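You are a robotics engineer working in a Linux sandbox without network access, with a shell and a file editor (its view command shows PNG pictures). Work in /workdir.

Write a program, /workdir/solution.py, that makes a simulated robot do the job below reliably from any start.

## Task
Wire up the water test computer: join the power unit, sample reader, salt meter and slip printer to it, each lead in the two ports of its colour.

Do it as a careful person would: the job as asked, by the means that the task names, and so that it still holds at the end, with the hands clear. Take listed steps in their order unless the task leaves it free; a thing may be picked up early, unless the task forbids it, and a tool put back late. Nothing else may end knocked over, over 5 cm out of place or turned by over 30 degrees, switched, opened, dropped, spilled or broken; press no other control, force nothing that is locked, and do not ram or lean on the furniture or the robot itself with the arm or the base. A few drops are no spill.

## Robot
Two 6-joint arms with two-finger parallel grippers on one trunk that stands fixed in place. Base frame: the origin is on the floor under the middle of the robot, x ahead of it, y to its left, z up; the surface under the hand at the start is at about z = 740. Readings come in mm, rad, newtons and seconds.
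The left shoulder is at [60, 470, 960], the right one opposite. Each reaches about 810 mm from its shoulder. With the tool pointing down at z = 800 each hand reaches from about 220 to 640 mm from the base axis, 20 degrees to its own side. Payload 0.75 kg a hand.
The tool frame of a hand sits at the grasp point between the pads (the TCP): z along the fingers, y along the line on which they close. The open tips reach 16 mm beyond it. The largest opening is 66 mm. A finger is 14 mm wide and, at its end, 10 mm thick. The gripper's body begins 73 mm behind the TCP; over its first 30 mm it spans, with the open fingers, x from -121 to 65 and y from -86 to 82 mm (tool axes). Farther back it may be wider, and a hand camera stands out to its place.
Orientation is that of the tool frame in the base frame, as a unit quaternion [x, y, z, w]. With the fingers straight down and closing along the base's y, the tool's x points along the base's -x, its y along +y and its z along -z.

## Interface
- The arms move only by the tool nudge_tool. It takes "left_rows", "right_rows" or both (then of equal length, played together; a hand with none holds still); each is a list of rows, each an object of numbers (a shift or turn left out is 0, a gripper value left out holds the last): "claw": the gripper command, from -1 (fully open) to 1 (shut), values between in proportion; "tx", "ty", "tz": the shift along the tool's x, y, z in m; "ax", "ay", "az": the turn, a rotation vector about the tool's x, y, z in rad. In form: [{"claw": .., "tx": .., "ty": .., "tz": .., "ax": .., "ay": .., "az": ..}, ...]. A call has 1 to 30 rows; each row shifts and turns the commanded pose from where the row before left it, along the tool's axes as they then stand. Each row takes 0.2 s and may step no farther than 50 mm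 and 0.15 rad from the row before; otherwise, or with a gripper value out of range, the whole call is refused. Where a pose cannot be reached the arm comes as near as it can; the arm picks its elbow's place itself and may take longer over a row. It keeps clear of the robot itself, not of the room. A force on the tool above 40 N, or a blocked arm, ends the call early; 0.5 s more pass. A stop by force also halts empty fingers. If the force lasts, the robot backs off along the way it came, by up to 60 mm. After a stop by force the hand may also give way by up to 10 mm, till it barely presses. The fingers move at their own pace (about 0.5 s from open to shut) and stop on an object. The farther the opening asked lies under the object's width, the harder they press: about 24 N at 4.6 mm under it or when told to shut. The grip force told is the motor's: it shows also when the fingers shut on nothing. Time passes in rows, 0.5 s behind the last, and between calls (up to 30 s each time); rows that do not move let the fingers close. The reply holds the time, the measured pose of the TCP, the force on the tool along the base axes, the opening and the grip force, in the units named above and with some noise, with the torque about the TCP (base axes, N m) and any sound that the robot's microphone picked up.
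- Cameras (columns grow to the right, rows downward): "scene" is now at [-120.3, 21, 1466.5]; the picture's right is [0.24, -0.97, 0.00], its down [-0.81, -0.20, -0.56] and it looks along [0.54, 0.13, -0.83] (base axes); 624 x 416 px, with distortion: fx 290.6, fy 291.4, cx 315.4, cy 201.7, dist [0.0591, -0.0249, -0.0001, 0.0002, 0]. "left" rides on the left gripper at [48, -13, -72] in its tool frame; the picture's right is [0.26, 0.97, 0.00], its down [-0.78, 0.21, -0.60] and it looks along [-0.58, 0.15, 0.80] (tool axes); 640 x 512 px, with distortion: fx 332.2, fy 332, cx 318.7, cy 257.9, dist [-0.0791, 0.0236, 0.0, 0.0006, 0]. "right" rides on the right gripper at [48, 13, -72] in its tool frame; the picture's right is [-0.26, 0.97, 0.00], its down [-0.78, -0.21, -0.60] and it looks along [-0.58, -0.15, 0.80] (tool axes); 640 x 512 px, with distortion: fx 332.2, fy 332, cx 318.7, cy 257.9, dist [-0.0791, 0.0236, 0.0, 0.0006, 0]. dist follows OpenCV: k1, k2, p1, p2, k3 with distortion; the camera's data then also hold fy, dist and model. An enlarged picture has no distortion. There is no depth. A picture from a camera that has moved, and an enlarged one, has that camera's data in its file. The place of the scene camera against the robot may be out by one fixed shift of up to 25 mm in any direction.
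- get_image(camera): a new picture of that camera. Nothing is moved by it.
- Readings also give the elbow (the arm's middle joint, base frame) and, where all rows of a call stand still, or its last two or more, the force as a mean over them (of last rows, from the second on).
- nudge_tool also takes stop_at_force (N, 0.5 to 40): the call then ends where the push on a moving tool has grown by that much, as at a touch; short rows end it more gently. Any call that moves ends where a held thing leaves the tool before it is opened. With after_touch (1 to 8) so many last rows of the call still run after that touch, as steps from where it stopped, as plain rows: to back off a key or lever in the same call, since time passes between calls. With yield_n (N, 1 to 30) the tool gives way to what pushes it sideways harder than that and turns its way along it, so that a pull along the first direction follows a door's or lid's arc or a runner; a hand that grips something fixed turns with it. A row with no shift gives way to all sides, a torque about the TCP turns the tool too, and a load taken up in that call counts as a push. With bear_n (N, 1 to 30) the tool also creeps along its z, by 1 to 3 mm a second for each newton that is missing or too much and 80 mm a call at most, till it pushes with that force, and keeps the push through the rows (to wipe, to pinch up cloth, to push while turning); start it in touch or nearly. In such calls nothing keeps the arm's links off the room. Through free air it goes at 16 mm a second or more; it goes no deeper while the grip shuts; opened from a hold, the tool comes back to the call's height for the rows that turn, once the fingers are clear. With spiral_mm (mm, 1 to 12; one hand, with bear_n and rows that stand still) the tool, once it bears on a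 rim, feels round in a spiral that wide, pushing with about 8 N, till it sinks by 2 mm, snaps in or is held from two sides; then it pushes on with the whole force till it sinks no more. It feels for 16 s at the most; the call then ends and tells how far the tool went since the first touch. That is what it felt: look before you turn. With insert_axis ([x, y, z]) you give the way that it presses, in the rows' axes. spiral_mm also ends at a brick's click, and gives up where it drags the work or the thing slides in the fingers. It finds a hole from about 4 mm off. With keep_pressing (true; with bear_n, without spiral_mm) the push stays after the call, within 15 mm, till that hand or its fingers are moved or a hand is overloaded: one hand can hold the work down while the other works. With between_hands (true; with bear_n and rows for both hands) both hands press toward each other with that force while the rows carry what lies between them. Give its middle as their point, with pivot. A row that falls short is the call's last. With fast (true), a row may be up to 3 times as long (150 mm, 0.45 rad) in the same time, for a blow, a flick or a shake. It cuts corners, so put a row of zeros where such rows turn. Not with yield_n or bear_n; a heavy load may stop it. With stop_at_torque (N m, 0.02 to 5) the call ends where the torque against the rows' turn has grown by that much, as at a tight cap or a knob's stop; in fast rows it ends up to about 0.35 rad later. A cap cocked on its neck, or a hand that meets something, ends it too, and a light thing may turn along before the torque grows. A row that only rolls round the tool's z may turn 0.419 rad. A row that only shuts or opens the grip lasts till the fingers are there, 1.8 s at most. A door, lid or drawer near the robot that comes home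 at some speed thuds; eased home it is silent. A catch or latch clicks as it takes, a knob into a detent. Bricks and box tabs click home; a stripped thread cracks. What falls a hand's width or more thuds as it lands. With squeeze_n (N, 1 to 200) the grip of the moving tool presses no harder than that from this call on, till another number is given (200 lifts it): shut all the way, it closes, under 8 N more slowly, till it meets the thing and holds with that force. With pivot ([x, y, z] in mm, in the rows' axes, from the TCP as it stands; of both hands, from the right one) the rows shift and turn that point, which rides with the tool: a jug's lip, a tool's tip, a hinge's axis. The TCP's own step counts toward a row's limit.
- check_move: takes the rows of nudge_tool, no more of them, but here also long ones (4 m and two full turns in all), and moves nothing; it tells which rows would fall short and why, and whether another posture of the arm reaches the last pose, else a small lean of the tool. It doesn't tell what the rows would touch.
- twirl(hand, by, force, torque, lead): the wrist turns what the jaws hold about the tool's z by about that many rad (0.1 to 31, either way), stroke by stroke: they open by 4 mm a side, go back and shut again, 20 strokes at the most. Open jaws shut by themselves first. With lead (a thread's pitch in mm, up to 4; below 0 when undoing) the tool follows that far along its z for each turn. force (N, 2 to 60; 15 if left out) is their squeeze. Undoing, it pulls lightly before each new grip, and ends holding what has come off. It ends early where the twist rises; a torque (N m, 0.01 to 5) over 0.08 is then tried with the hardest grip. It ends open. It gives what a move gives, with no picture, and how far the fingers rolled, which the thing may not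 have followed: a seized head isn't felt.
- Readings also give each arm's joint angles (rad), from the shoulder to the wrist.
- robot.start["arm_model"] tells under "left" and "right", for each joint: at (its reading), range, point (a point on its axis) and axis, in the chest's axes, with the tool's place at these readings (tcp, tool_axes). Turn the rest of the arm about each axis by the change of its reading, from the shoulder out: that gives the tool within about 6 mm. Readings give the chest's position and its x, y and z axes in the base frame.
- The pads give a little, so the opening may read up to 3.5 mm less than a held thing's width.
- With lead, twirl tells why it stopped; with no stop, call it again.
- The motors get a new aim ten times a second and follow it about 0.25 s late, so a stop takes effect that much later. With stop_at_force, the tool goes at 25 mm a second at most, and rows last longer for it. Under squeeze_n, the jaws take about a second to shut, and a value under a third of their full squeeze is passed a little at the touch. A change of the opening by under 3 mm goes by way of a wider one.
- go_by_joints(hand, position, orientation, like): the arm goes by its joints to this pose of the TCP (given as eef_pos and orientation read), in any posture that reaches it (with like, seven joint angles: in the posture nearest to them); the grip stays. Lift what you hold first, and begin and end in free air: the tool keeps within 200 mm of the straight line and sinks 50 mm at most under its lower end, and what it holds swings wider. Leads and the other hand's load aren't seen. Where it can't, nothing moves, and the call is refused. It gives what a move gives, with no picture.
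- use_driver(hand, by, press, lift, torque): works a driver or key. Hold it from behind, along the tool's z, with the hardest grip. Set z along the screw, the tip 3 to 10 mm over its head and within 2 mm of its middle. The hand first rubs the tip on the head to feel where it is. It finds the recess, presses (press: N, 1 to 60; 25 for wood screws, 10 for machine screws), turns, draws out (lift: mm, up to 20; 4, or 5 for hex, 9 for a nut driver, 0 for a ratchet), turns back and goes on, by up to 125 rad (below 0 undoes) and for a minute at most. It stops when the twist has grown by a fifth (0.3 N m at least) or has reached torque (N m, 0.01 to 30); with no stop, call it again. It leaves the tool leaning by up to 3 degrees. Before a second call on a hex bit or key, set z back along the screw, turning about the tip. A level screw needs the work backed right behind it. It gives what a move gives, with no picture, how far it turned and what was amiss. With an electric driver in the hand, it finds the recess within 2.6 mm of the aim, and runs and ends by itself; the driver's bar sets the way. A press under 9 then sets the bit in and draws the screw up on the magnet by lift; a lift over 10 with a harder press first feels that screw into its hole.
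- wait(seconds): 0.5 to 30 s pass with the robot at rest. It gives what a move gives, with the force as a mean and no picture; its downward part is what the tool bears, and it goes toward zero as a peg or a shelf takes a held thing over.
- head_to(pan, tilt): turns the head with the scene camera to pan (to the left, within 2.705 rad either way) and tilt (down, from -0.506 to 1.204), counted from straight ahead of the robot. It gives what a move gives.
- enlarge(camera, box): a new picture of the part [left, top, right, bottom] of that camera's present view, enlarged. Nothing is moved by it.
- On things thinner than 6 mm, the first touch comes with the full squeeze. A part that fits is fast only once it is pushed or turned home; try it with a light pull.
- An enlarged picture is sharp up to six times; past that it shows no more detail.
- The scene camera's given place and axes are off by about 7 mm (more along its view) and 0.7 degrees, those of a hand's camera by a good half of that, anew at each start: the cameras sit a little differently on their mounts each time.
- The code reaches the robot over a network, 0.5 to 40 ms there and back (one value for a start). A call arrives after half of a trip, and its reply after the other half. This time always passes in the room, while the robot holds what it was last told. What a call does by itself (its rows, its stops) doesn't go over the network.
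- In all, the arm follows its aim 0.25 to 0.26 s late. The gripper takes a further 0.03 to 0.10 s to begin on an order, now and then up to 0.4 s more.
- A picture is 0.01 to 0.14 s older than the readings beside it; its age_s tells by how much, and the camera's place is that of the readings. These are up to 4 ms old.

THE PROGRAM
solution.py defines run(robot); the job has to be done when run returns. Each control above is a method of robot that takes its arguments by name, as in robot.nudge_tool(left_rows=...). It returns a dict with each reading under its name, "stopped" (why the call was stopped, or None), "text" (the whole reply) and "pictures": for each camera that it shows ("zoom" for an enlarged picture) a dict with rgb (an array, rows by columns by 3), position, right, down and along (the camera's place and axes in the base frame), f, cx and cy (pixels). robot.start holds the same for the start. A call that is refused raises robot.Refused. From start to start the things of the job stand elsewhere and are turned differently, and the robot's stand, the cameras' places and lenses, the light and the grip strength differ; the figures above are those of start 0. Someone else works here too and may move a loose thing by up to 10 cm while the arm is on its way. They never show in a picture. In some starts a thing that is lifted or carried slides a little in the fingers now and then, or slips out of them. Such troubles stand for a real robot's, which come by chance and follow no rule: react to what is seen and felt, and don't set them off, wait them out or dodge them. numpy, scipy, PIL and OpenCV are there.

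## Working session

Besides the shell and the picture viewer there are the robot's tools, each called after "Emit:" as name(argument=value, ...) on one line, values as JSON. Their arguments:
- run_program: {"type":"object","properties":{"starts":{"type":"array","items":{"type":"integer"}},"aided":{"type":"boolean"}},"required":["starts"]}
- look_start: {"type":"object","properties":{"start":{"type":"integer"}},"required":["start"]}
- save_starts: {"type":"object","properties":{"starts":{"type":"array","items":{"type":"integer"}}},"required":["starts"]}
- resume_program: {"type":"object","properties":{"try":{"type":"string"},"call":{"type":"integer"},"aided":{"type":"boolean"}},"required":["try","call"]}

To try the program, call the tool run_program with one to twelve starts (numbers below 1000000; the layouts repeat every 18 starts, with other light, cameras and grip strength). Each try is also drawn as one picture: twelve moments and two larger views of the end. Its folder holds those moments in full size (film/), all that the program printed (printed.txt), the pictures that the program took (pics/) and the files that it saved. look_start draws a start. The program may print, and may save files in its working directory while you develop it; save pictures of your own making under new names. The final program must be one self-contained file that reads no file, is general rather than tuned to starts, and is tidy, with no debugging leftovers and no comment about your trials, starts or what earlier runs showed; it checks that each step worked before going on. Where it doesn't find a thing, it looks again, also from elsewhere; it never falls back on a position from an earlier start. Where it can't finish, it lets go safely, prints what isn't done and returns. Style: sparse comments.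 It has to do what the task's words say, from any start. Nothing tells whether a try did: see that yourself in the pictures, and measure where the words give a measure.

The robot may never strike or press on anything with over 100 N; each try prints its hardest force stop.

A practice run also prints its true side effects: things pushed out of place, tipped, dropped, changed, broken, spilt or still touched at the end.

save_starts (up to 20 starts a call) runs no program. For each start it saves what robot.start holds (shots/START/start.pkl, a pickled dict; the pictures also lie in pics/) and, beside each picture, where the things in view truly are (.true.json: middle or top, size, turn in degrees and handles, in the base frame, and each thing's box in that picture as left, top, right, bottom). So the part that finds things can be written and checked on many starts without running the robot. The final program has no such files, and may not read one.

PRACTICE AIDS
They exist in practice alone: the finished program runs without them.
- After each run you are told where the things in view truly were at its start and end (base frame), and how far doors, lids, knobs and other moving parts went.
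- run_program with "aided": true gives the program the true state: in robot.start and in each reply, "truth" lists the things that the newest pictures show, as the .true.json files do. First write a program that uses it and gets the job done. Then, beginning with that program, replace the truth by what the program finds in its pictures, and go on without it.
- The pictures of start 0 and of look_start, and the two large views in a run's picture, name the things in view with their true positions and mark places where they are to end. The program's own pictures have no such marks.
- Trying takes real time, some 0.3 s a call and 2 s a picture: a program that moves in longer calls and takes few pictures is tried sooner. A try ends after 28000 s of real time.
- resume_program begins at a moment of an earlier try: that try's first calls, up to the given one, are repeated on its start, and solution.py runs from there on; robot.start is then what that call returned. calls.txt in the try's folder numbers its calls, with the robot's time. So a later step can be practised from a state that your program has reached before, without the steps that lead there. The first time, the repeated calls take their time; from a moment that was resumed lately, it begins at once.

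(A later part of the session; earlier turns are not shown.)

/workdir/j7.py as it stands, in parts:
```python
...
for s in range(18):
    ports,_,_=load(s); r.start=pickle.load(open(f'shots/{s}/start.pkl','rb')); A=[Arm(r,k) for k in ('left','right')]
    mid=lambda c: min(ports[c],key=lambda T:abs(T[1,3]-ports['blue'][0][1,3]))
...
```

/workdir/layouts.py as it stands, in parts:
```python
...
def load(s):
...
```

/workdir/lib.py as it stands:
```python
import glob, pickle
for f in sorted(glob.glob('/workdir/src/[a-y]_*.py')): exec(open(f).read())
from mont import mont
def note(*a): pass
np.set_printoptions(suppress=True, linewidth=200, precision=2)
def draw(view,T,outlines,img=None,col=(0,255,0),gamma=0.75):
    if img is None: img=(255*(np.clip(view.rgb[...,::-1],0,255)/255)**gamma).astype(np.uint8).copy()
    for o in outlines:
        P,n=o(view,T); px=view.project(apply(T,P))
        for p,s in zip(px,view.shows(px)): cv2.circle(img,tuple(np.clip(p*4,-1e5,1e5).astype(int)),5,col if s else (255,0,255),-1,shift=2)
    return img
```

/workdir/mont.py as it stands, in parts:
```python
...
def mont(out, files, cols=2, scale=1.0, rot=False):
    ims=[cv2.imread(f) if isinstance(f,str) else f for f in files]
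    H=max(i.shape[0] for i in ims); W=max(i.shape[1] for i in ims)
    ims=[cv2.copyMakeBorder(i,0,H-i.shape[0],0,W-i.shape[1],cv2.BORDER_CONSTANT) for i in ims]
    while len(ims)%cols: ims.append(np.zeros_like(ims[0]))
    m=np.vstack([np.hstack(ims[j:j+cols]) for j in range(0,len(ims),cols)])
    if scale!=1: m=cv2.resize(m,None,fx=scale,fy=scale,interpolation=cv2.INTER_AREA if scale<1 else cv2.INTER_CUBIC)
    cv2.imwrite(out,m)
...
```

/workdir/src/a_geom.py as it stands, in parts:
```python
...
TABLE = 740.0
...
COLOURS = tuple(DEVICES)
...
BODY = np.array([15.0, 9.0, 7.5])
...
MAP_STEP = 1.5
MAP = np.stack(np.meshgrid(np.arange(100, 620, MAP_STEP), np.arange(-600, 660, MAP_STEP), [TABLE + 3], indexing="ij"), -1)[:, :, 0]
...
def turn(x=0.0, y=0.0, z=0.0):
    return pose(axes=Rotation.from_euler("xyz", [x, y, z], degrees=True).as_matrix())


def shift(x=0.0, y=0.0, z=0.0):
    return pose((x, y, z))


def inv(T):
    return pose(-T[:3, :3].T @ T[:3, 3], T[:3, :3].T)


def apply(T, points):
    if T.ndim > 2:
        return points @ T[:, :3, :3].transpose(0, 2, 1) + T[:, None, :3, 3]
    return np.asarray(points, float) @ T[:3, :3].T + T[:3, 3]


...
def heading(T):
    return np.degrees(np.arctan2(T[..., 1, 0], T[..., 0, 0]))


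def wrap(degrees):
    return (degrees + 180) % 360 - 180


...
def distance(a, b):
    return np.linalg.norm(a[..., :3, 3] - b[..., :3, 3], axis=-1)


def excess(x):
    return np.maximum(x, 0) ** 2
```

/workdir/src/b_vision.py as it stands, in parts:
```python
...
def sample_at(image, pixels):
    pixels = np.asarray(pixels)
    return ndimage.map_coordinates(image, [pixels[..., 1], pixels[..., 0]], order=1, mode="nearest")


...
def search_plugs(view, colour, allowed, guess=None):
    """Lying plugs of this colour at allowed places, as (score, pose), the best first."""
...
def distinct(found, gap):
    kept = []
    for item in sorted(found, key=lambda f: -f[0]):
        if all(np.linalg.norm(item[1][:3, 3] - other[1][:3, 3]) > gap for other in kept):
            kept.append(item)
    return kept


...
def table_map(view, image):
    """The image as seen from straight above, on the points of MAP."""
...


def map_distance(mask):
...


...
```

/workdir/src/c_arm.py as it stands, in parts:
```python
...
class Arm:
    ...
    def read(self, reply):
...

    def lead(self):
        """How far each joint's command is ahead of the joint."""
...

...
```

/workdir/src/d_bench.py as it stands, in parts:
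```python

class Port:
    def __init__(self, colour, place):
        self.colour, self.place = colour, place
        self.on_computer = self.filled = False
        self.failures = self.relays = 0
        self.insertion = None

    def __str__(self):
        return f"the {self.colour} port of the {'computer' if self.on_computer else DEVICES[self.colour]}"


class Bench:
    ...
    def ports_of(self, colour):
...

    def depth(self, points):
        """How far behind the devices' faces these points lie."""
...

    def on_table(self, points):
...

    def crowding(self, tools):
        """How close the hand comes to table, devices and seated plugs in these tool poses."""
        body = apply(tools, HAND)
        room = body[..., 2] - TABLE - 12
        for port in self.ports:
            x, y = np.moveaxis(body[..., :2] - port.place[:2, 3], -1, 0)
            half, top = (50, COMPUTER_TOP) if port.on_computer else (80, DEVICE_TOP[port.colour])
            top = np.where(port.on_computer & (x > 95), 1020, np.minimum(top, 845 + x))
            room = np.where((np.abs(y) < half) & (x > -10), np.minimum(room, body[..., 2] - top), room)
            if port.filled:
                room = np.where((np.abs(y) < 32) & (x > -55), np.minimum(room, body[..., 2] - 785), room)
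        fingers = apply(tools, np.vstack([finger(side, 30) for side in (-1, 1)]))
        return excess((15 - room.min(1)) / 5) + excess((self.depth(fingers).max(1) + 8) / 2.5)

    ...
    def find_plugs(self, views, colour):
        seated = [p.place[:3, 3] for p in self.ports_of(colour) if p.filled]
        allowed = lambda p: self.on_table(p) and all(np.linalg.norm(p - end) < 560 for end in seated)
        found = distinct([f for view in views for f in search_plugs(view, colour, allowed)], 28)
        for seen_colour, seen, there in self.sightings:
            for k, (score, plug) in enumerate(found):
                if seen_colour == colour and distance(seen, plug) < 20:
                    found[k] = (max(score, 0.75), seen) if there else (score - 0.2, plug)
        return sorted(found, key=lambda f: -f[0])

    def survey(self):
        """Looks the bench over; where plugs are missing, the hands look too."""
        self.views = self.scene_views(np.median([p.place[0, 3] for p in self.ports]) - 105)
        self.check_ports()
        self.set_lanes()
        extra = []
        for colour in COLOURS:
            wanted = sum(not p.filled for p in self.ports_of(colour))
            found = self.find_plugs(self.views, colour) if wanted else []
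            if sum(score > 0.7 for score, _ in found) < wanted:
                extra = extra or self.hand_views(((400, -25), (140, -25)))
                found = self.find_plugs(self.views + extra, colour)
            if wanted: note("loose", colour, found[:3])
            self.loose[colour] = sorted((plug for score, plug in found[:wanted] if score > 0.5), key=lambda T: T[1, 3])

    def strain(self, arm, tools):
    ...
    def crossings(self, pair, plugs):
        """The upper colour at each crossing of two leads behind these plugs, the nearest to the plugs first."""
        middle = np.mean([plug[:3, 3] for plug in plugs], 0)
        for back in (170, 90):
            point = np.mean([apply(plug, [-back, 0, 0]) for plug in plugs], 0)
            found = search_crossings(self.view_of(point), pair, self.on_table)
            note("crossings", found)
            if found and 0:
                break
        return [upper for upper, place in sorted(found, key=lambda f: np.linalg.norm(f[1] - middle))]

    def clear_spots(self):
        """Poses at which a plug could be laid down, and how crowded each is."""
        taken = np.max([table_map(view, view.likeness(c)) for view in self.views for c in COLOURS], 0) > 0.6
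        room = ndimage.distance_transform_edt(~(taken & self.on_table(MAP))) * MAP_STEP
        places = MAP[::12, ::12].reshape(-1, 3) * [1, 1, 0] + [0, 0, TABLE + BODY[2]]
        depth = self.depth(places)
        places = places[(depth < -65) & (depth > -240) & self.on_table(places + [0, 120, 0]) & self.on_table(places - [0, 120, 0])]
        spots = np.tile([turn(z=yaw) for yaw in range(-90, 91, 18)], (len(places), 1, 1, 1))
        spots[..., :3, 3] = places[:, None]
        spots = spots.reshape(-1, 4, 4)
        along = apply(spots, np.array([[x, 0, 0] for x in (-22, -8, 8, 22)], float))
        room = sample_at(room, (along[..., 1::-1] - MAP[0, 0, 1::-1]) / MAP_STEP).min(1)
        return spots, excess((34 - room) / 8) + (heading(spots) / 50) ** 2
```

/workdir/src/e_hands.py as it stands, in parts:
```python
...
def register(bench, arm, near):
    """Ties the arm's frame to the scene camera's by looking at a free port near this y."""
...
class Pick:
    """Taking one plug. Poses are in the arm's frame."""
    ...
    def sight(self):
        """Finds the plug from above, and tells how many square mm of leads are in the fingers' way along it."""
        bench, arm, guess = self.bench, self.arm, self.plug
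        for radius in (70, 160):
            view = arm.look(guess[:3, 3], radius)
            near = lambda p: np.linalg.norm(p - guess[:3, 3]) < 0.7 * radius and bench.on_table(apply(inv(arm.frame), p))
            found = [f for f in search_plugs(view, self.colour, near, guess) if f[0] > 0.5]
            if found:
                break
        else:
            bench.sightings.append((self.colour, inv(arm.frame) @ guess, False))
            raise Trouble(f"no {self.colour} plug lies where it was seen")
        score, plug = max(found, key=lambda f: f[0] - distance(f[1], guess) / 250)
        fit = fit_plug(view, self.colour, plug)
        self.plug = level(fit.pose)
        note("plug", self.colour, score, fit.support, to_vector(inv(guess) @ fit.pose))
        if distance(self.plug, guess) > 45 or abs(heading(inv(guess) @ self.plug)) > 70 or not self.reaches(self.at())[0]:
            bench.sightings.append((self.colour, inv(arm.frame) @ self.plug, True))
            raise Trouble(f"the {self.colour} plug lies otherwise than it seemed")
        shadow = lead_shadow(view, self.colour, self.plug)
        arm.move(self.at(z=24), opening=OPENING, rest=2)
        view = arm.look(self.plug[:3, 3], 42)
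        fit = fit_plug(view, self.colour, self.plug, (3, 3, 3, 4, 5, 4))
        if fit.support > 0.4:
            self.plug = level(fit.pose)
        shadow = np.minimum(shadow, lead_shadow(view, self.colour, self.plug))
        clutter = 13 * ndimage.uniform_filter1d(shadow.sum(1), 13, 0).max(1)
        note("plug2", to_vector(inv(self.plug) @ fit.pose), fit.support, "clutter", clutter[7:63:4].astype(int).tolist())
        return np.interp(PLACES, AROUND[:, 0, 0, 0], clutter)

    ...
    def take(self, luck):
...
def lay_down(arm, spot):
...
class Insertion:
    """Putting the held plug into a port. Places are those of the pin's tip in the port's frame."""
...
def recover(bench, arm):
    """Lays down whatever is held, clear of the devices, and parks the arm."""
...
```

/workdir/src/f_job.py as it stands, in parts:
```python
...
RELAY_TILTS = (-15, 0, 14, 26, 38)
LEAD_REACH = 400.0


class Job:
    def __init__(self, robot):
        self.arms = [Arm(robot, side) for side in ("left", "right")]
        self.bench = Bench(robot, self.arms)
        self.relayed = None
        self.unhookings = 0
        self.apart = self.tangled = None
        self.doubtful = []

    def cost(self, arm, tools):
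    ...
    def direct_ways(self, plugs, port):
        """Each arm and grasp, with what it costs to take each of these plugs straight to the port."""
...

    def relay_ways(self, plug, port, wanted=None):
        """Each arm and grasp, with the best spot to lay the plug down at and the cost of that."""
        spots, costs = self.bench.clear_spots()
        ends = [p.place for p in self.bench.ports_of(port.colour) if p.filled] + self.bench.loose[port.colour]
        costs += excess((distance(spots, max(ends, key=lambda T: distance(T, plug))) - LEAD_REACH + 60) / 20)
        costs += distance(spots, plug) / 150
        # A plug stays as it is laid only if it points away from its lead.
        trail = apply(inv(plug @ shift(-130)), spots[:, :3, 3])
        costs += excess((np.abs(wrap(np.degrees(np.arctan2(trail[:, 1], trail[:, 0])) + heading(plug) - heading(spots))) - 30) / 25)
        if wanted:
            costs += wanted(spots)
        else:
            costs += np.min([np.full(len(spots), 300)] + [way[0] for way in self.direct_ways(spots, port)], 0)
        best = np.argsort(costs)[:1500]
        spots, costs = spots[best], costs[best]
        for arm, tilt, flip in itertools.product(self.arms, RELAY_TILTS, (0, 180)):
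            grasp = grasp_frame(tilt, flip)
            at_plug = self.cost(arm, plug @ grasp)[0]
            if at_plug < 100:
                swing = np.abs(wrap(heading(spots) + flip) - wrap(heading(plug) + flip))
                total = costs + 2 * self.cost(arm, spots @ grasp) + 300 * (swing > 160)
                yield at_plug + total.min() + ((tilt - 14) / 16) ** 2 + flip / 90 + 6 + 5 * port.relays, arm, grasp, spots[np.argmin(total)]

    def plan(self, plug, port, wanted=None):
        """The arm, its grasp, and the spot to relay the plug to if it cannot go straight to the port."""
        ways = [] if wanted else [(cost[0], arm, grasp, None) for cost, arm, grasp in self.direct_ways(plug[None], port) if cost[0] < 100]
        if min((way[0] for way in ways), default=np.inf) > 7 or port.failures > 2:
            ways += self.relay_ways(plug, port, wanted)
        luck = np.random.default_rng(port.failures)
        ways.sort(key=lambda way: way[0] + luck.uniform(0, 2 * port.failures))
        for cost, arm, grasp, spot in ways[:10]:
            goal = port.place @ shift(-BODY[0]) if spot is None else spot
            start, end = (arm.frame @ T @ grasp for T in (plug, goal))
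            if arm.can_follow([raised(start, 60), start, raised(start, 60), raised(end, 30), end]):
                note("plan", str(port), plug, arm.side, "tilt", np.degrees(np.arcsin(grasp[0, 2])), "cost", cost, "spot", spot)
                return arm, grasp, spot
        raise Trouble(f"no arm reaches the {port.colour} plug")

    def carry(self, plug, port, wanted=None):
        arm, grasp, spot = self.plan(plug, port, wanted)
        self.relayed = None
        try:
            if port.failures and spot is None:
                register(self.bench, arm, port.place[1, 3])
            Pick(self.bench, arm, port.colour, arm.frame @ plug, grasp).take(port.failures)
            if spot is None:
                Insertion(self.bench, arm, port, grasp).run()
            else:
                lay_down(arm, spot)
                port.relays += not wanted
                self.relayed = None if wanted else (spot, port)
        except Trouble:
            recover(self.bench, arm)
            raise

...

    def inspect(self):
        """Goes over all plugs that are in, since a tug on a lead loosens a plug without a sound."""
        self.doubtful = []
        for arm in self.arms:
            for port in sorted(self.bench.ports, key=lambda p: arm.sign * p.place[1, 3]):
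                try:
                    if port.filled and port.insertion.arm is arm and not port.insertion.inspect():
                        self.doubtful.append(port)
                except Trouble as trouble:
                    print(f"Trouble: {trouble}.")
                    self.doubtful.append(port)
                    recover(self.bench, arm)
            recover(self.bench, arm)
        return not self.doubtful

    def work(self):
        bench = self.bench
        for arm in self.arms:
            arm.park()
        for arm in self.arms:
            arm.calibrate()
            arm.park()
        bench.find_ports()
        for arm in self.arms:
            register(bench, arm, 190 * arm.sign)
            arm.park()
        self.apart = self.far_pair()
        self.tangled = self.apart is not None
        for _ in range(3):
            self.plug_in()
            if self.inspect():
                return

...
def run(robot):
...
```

```bash
cd /workdir && python3 - <<'E'
p='src/d_bench.py'; s=open(p).read()
s=s.replace('''        self.on_computer = self.filled = False
        self.failures = self.relays = 0
        self.insertion = None
''','''        self.on_computer = self.filled = False
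        self.failures = self.relays = self.waits = 0
        self.plug = self.insertion = None
''')
s=s.replace('''    def crowding(self, tools):''','''    def intrusion(self, ports, points):
        """By how many mm a plug lying at these points is in the way of leads in these ports."""
        worst = np.full(points.shape[:-1], -SIDE_ROOM)
        for colour in {p.colour for p in ports}:
            ends = np.array([p.place[:2, 3] for p in ports if p.colour == colour])
            (x, y), half = ends.mean(0), np.ptp(ends[:, 1]) / 2
            aside = np.abs(points[..., 1] - y)
            # A lead that is in at both ends hangs as half an ellipse.
            bow = (2 * LEAD / np.pi - half) * np.sqrt(np.maximum(1 - (aside / (half + 45)) ** 2, 0)) * (half > 0)
            worst = np.maximum(worst, np.minimum(half + SIDE_ROOM - aside, 85 + np.maximum(bow, 80) - x + points[..., 0]))
        return worst

    def finished(self):
        return [port for port in self.ports if all(p.filled for p in self.ports_of(port.colour))]

    def crowding(self, tools):''')
s=s.replace('''        found = distinct([f for view in views for f in search_plugs(view, colour, allowed)], 28)
''','''        astray = lambda plug: max(min(distance(plug, p.place) for p in self.ports_of(colour)) - 300, 0) / 1000
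        found = distinct([(score - astray(plug), plug) for view in views for score, plug in search_plugs(view, colour, allowed)], 28)
''')
s=s.replace('''            self.loose[colour] = sorted((plug for score, plug in found[:wanted] if score > 0.5), key=lambda T: T[1, 3])
''','''            self.loose[colour] = [plug for score, plug in found[:wanted] if score > 0.5]
''')
s=s.replace("            if found and 0:\n","            if found:\n")
a=s.index('    def clear_spots')
s=s[:a]+'''    def clear_spots(self, plug, colour):
        """Poses at which this plug could be laid down, and how much is in the way of each."""
        seen = {c: np.max([table_map(view, view.likeness(c)) for view in self.views], 0) > 0.6 for c in COLOURS}
        own = seen.pop(colour) & (np.linalg.norm(MAP - apply(plug, [-60, 0, 0]), axis=-1) > 100)
        back = np.median([p.place[0, 3] for p in self.ports]) - MAP[..., 0]
        taken = np.any([own, *seen.values()], 0) & self.on_table(MAP) & (back < DEEPEST + 45)
        room = map_distance(taken)
        room_at = lambda points: sample_at(room, (points[..., 1::-1] - MAP[0, 0, 1::-1]) / MAP_STEP)
        places = MAP[::8, ::12][back[::8, ::12] < DEEPEST] * [1, 1, 0] + [0, 0, TABLE + BODY[2]]
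        places = places[(self.depth(places) < -65) & self.on_table(places + [0, 120, 0]) & self.on_table(places - [0, 120, 0])]
        way = np.linspace(plug[:3, 3], places, 60)
        over = np.any((room_at(way) < 4) & (np.linalg.norm(way - way[0], axis=-1) > 12), 0)
        spots = np.tile([turn(z=yaw) for yaw in range(-90, 91, 18)], (len(places), 1, 1, 1))
        spots[..., :3, 3] = places[:, None]
        over, spots = np.repeat(over, spots.shape[1]), spots.reshape(-1, 4, 4)
        along = apply(spots, np.array([[x, 0, 0] for x in (-16, -4, 8, 22)], float))
        return spots, excess((30 - room_at(along).min(1)) / 8) + 12 * over + (heading(spots) / 50) ** 2
'''
s=s.replace('''

class Port:''','''

LEAD, SIDE_ROOM = 440.0, 55.0
# How far before the devices a plug still lies safely on the table.
DEEPEST = 225.0


class Port:''',1)
open(p,'w').write(s)

p='src/f_job.py'; s=open(p).read()
s=s.replace('''LEAD_REACH = 400.0
''','''# A plug that intrudes by more mm than this is moved out of the way.
IN_THE_WAY = 22.0
''')
s=s.replace('''        self.relayed = None
        self.unhookings = 0
        self.apart = self.tangled = None
        self.doubtful = []
''','''        self.order, self.doubtful = [], []
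        self.untanglings = 0
''')
a=s.index('    def relay_ways'); b=s.index('        best = np.argsort(costs)[:1500]')
s=s[:a]+'''    def intrusion(self, port, points):
        """By how many mm this port's plug, lying at these points, is in the way of the plugs that go in before it."""
        earlier = self.order[:self.order.index(port)]
        worst = self.bench.intrusion(earlier, points)
        for first in (p for p in earlier if p.colour == port.colour):
            # On the wrong side of its other end, a lead would loop over itself.
            x, y = np.moveaxis(points[..., :2] - first.place[:2, 3], -1, 0)
            worst = np.maximum(worst, SIDE_ROOM + x / 4 - y * np.sign(port.place[1, 3] - first.place[1, 3]))
        return worst

    def relay_ways(self, port, wish):
        """Each arm and grasp, with the best spot to lay the port's plug down at and the cost of that."""
        plug = port.plug
        spots, costs = self.bench.clear_spots(plug, port.colour)
        for end in (p.place if p.filled else p.plug for p in self.bench.ports_of(port.colour) if p is not port):
            costs += 0 if end is None else excess((distance(spots, end) - LEAD + 100) / 20)
        costs += distance(spots, plug) / 150 + excess(self.intrusion(port, spots[:, :3, 3]) / 7)
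        # A plug stays as it is laid only if it points away from its lead.
        ahead, aside, _ = apply(inv(plug), spots[:, :3, 3]).T
        bearing = heading(plug) + np.degrees(np.arctan2(aside, 130 + np.maximum(ahead, 0)))
        costs += excess((np.abs(wrap(bearing - heading(spots))) - 25) / 25)
        onward = np.min([np.full(len(spots), 300)] + [way[0] for way in self.direct_ways(spots, port)], 0)
        costs += onward if wish is None else wish(spots) + np.minimum(onward / 3, 3)
'''+s[b:]
s=s.replace('''    def plan(self, plug, port, wanted=None):
        """The arm, its grasp, and the spot to relay the plug to if it cannot go straight to the port."""
        ways = [] if wanted else''','''    def plan(self, port, wish):
        """The arm, its grasp, and the spot to lay the plug down at if it is not to go straight to the port."""
        plug = port.plug
        ways = [] if wish else''')
s=s.replace("self.relay_ways(plug, port, wanted)","self.relay_ways(port, wish)")
a=s.index('    def carry'); b=s.index('    def inspect')
s=s[:a]+'''    def carry(self, port, wish=None):
        """Takes the port's plug to the port; with a wish, to the spot on the table that costs least by it."""
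        arm, grasp, spot = self.plan(port, wish)
        try:
            if port.failures and spot is None:
                register(self.bench, arm, port.place[1, 3])
            Pick(self.bench, arm, port.colour, arm.frame @ port.plug, grasp).take(port.failures)
            if spot is None:
                Insertion(self.bench, arm, port, grasp).run()
            else:
                lay_down(arm, spot)
                port.relays += not wish
                port.waits += bool(wish)
        except Trouble:
            recover(self.bench, arm)
            raise

    def arrange(self):
        """Gives each open port its plug and its turn.

        Each lead's nearer end comes first, from the inner devices outward. Then the leads are completed,
        from the outer devices inward, so that no loose plug has to be taken from under a finished lead.
        """
        bench, pairs = self.bench, []
        for colour in (c for c in COLOURS if bench.ports_of(c)):
            plugs = bench.loose[colour]
            near, far = sorted(bench.ports_of(colour), key=lambda p: (not p.filled, sum(distance(p.place, T) ** 2 for T in plugs)))
            side = np.sign(far.place[1, 3] - near.place[1, 3])
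            plugs = [None] * near.filled + sorted(plugs, key=lambda T: side * T[1, 3] - 0.3 * T[0, 3]) + [None] * 2
            near.plug, far.plug = plugs[:2]
            pairs.append((near, far))
        middle = np.mean([p.place[1, 3] for p in bench.ports if p.on_computer])
        pairs.sort(key=lambda pair: max(abs(p.place[1, 3] - middle) for p in pair))
        order = [near for near, _ in pairs] + [far for _, far in pairs[::-1]]
        self.order = sorted(order, key=lambda p: 0 if p.filled else p.failures // 3)

    def toward(self, port):
        """The next move toward plugging this port: first the plugs that are in its way are moved off."""
        own = [p for p in self.bench.ports_of(port.colour) if p.filled or p is port]
        later = [p for p in self.order[self.order.index(port) + 1:] if p.plug is not None and p.waits + p.failures < 4]
        for other in sorted(later, key=lambda p: p.colour != port.colour):
            place = other.plug[:3, 3]
            if (self.intrusion(other, place) if other.colour == port.colour else self.bench.intrusion(own, place)) > IN_THE_WAY:
                return other, lambda spots: 0
        return port, None

    def far_pair(self):
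        """The inner ports of the two leads that end up wide apart: hooked together, these would not reach."""
        for left, right in itertools.permutations(filter(None, map(self.bench.ports_of, COLOURS)), 2):
            if left[0].place[1, 3] - right[1].place[1, 3] > 100:
                return left[0], right[1]
        return ()

    def untangle(self, left, right):
        """The move that takes the upper of two crossed leads off the lower, if they are crossed."""
        if left.plug is None or right.plug is None or self.untanglings > 8:
            return None
        self.untanglings += 1
        uppers = self.bench.crossings((left.colour, right.colour), (left.plug, right.plug))
        if left.plug[0, 3] > right.plug[0, 3]:
            overlap = (inv(left.plug) @ right.plug)[1, 3]
        else:
            overlap = -(inv(right.plug) @ left.plug)[1, 3]
        crossed = overlap + 20 * (len(uppers) % 2) > 0
        note("untangle", uppers, overlap)
        if not crossed and len(set(uppers)) < 2:
            self.untanglings = np.inf
            return None
        upper, lower = (right, left) if uppers[:1] == [right.colour] else (left, right)
        side = 1 if (upper is left) == crossed else -1
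        if crossed and len(set(uppers)) < 2 and side * (upper.place[1, 3] - lower.plug[1, 3]) > 40:
            return self.toward(upper)
        beyond = lambda spots: side * (inv(lower.plug) @ spots)[..., 1, 3]
        outer, = (p for p in self.bench.ports_of(upper.colour) if p is not upper)
        if crossed and outer.plug is not None and beyond(outer.plug) < 100 and outer.waits < 3:
            return outer, lambda spots: excess((130 - beyond(spots)) / 8)
        return upper, lambda spots: ((beyond(spots) - 55) / 7) ** 2

    def next_move(self):
        self.bench.survey()
        self.arrange()
        port = next((p for p in self.order if p.plug is not None and p.failures < 10), None)
        if port is None:
            return None
        pair = self.far_pair()
        return port in pair and self.untangle(*pair) or self.toward(port)

    def plug_in(self):
        idle = 0
        for _ in range(70):
            move = None
            try:
                move = self.next_move()
                if move:
                    self.carry(*move)
            except Trouble as trouble:
                print(f"Trouble: {trouble}.")
                if move:
                    move[0].failures += 1
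                else:
                    for arm in self.arms:
                        recover(self.bench, arm)
                continue
            idle = 0 if move else idle + 1
            if idle > 2 or idle and all(p.filled for p in self.bench.ports):
                return

'''+s[b:]
s=s.replace('''        self.apart = self.far_pair()
        self.tangled = self.apart is not None
''','')
open(p,'w').write(s)
E
cat > t25.py <<'E'
# dry run of the planner on the true layouts (leads drawn as Bezier curves)
from layouts import *
import lib,sys
class R:
    Refused=Exception
    def check_move(self,**k): return {'text':''}
TOP={0:['yellow'],3:['yellow'],15:['yellow'],9:['yellow','black']}
BGR=dict(black=(30,30,30),blue=(255,80,0),red=(0,0,230),yellow=(0,190,220))
def curve(a,b):
    t=np.linspace(0,1,200)[:,None]
    for k in range(30,400,10):
        q=np.array([apply(a,[-25,0,0]),apply(a,[-25-k,0,0]),apply(b,[-25-k,0,0]),apply(b,[-25,0,0])])
        cv=(1-t)**3*q[0]+3*t*(1-t)**2*q[1]+3*t*t*(1-t)*q[2]+t**3*q[3]
        if np.linalg.norm(np.diff(cv,axis=0),axis=1).sum()>440: break
    return np.vstack([np.linspace(apply(a,[15,0,0]),q[0],20),cv,np.linspace(q[3],apply(b,[15,0,0]),20)])
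class FV:
    def __init__(s,st): s.st=st
    def likeness(s,c):
        m=np.zeros(MAP.shape[:2],np.float32); cv=curve(*s.st[c]); cv2.polylines(m,[((cv[:,1::-1]-MAP[0,0,1::-1])/1.5).astype(np.int32)],False,1,3); return m
lib.table_map=lambda v,m:m
ims=[]
for s in map(int,sys.argv[1:]):
    r=R(); r.start=pickle.load(open(f'shots/{s}/start.pkl','rb')); job=Job(r); b=job.bench
    ports,st,T=load(s); C=ports['red'][1]
    for c in COLOURS:
        for P in ports[c]: p=Port(c,P); p.on_computer=abs(P[1,3]-C[1,3])<130; b.ports.append(p)
    seated=[]; ups=list(TOP.get(s,['black'] if s in(1,2,13,14) else []))
    def survey(): b.views=[FV(st)]; b.loose={c:[P for P in st[c] if not any(P is q for q in seated)] for c in COLOURS}
    b.survey=survey; b.crossings=lambda *a:list(ups)
    o='%2d'%s; im=np.full((200,470,3),235,np.uint8); px=lambda p:(int((620-p[1])*0.4),int((620-p[0])*0.4))
    for c in COLOURS:
        for P in ports[c]: cv2.circle(im,px(P[:3,3]),5,BGR[c],-1)
        cv2.polylines(im,[np.array([px(p) for p in curve(*st[c])])],False,BGR[c],1)
    for k in range(25):
        m=job.next_move()
        if not m: break
        port,wish=m
        try: arm,grasp,spot=job.plan(port,wish)
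        except Trouble as e: o+=' !!'+str(e); break
        i=[P is port.plug for P in st[port.colour]].index(True); nm=port.colour[:3]+'RL'[b.ports_of(port.colour).index(port)]
        if port in job.far_pair() and ups and (wish or spot is None): ups.pop(0)
        if spot is None: new=port.place@shift(-15); seated.append(new); port.filled=True; o+=' '+nm
        else:
            new=spot.copy(); port.waits+=bool(wish); port.relays+=not wish
            o+=' %s%s(%d,%d,%d°%s%d)'%(nm,'w' if wish else 'r',-b.depth(new[:3,3]),new[1,3]-C[1,3]+31,heading(new),arm.side[0],round(np.degrees(np.arcsin(grasp[0,2]))))
            cv2.line(im,px(port.plug[:3,3]),px(new[:3,3]),(170,170,170),1); cv2.arrowedLine(im,px(apply(new,[-25,0,0])),px(apply(new,[25,0,0])),BGR[port.colour],3,tipLength=.3)
        st[port.colour][i]=new
    print(o,flush=True); cv2.putText(im,str(s),(3,15),0,.5,(0,120,0),2); cv2.rectangle(im,(0,0),(469,199),(0,0,0)); ims.append(im)
mont('v/m.png',ims,3,1)
E
time python3 t25.py $(seq 0 17)
```

```text
 0 redLw(202,-110,0°r14) redR bluL yelRw(106,-146,0°r14) yelLr(154,34,18°l14) yelL blaR blaL yelR bluRr(118,34,-18°l0) bluR redL
 1 redLw(153,-69,0°r26) yelRw(136,-159,0°r14) redR bluRw(192,110,0°l14) bluL blaLw(84,146,18°l14) blaR yelL yelR blaL bluR redL
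 2 redLw(185,-195,0°r14) redR bluRw(77,39,0°l14) bluL blaLw(173,111,0°l14) blaR yelL blaL yelR bluR redLr(173,-69,0°r0) redL
 3 redLw(238,-175,89°r14) !!no arm reaches the red plug
 4 redLw(223,-213,89°r26) yelRw(96,-159,0°r14) redR bluRw(238,236,0°l14) bluL yelL blaR blaL yelR bluRr(167,92,0°l14) bluR redLr(188,-51,36°r14) redL
 5 redLw(216,-212,0°r14) redR bluRw(214,237,0°l14) !!no arm reaches the black plug
 6 redLw(215,-191,0°r14) redR bluRw(203,168,0°l14) bluL yelL blaR blaL yelR bluRr(160,24,0°l14) bluR redLr(195,-101,0°r14) redL
 7 redLw(210,-150,0°r-15) redRr(121,-420,-72°r-15) redR bluRw(66,48,-36°l26) bluL blaR yelLr(78,12,-18°l14) yelL blaL !!no arm reaches the yellow plug
 8 redR bluRw(71,33,0°l14) bluL yelL blaR blaL yelR bluR redLr(170,-56,0°r14) redL
 9 redLw(211,-189,-18°r14) redR bluRw(208,170,18°l14) bluL yelLw(135,44,0°l14) blaR yelLr(171,8,18°l14) yelL blaL yelR bluR redL
10 redLw(211,-223,0°r14) redR bluRw(221,245,0°l14) bluL yelL blaR blaL yelR bluRr(154,11,-18°l14) bluR redLr(178,-61,0°r14) redL
11 redLw(238,-221,0°r14) yelRw(118,-167,0°r14) redR bluL yelL blaR blaL yelR bluRr(97,30,-18°l0) bluR redLr(203,-113,0°r14) redL
12 redLw(187,-98,0°r14) yelRw(164,-188,0°r14) redR bluL yelL blaR blaL yelR bluR redL
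13 redLw(173,-82,-18°r14) redR bluRw(198,223,0°l14) bluL blaLw(66,187,0°l26) blaRw(98,133,0°l14) yelRw(132,-154,-18°r14) yelLr(111,7,-18°l14) yelL blaR blaL yelR bluRr(123,7,-18°l0) bluR redL
14 redLw(211,-219,18°r14) redR bluRw(198,122,0°l14) bluL blaLw(126,158,0°l14) blaR yelL blaL yelR bluR redLr(201,-129,18°r14) redL
15 redLw(170,-84,0°r26) redR bluRw(221,222,18°l14) bluL yelRw(130,-282,-18°r14) yelLw(94,-156,-36°l26) blaRw(110,-30,36°r26) yelL blaLw(86,150,18°l14) blaR blaL yelR bluR redL
16 redLw(238,-236,0°r14) redR bluRw(161,87,0°l14) bluL yelL blaR blaL yelR bluR redLr(168,-74,18°r14) redL
17 redLw(185,-97,0°r14) redR bluRw(199,227,18°l14) bluL yelL blaR blaL yelR bluR redL
real	3m3.455s
user	2m48.703s
sys	0m12.711s
```

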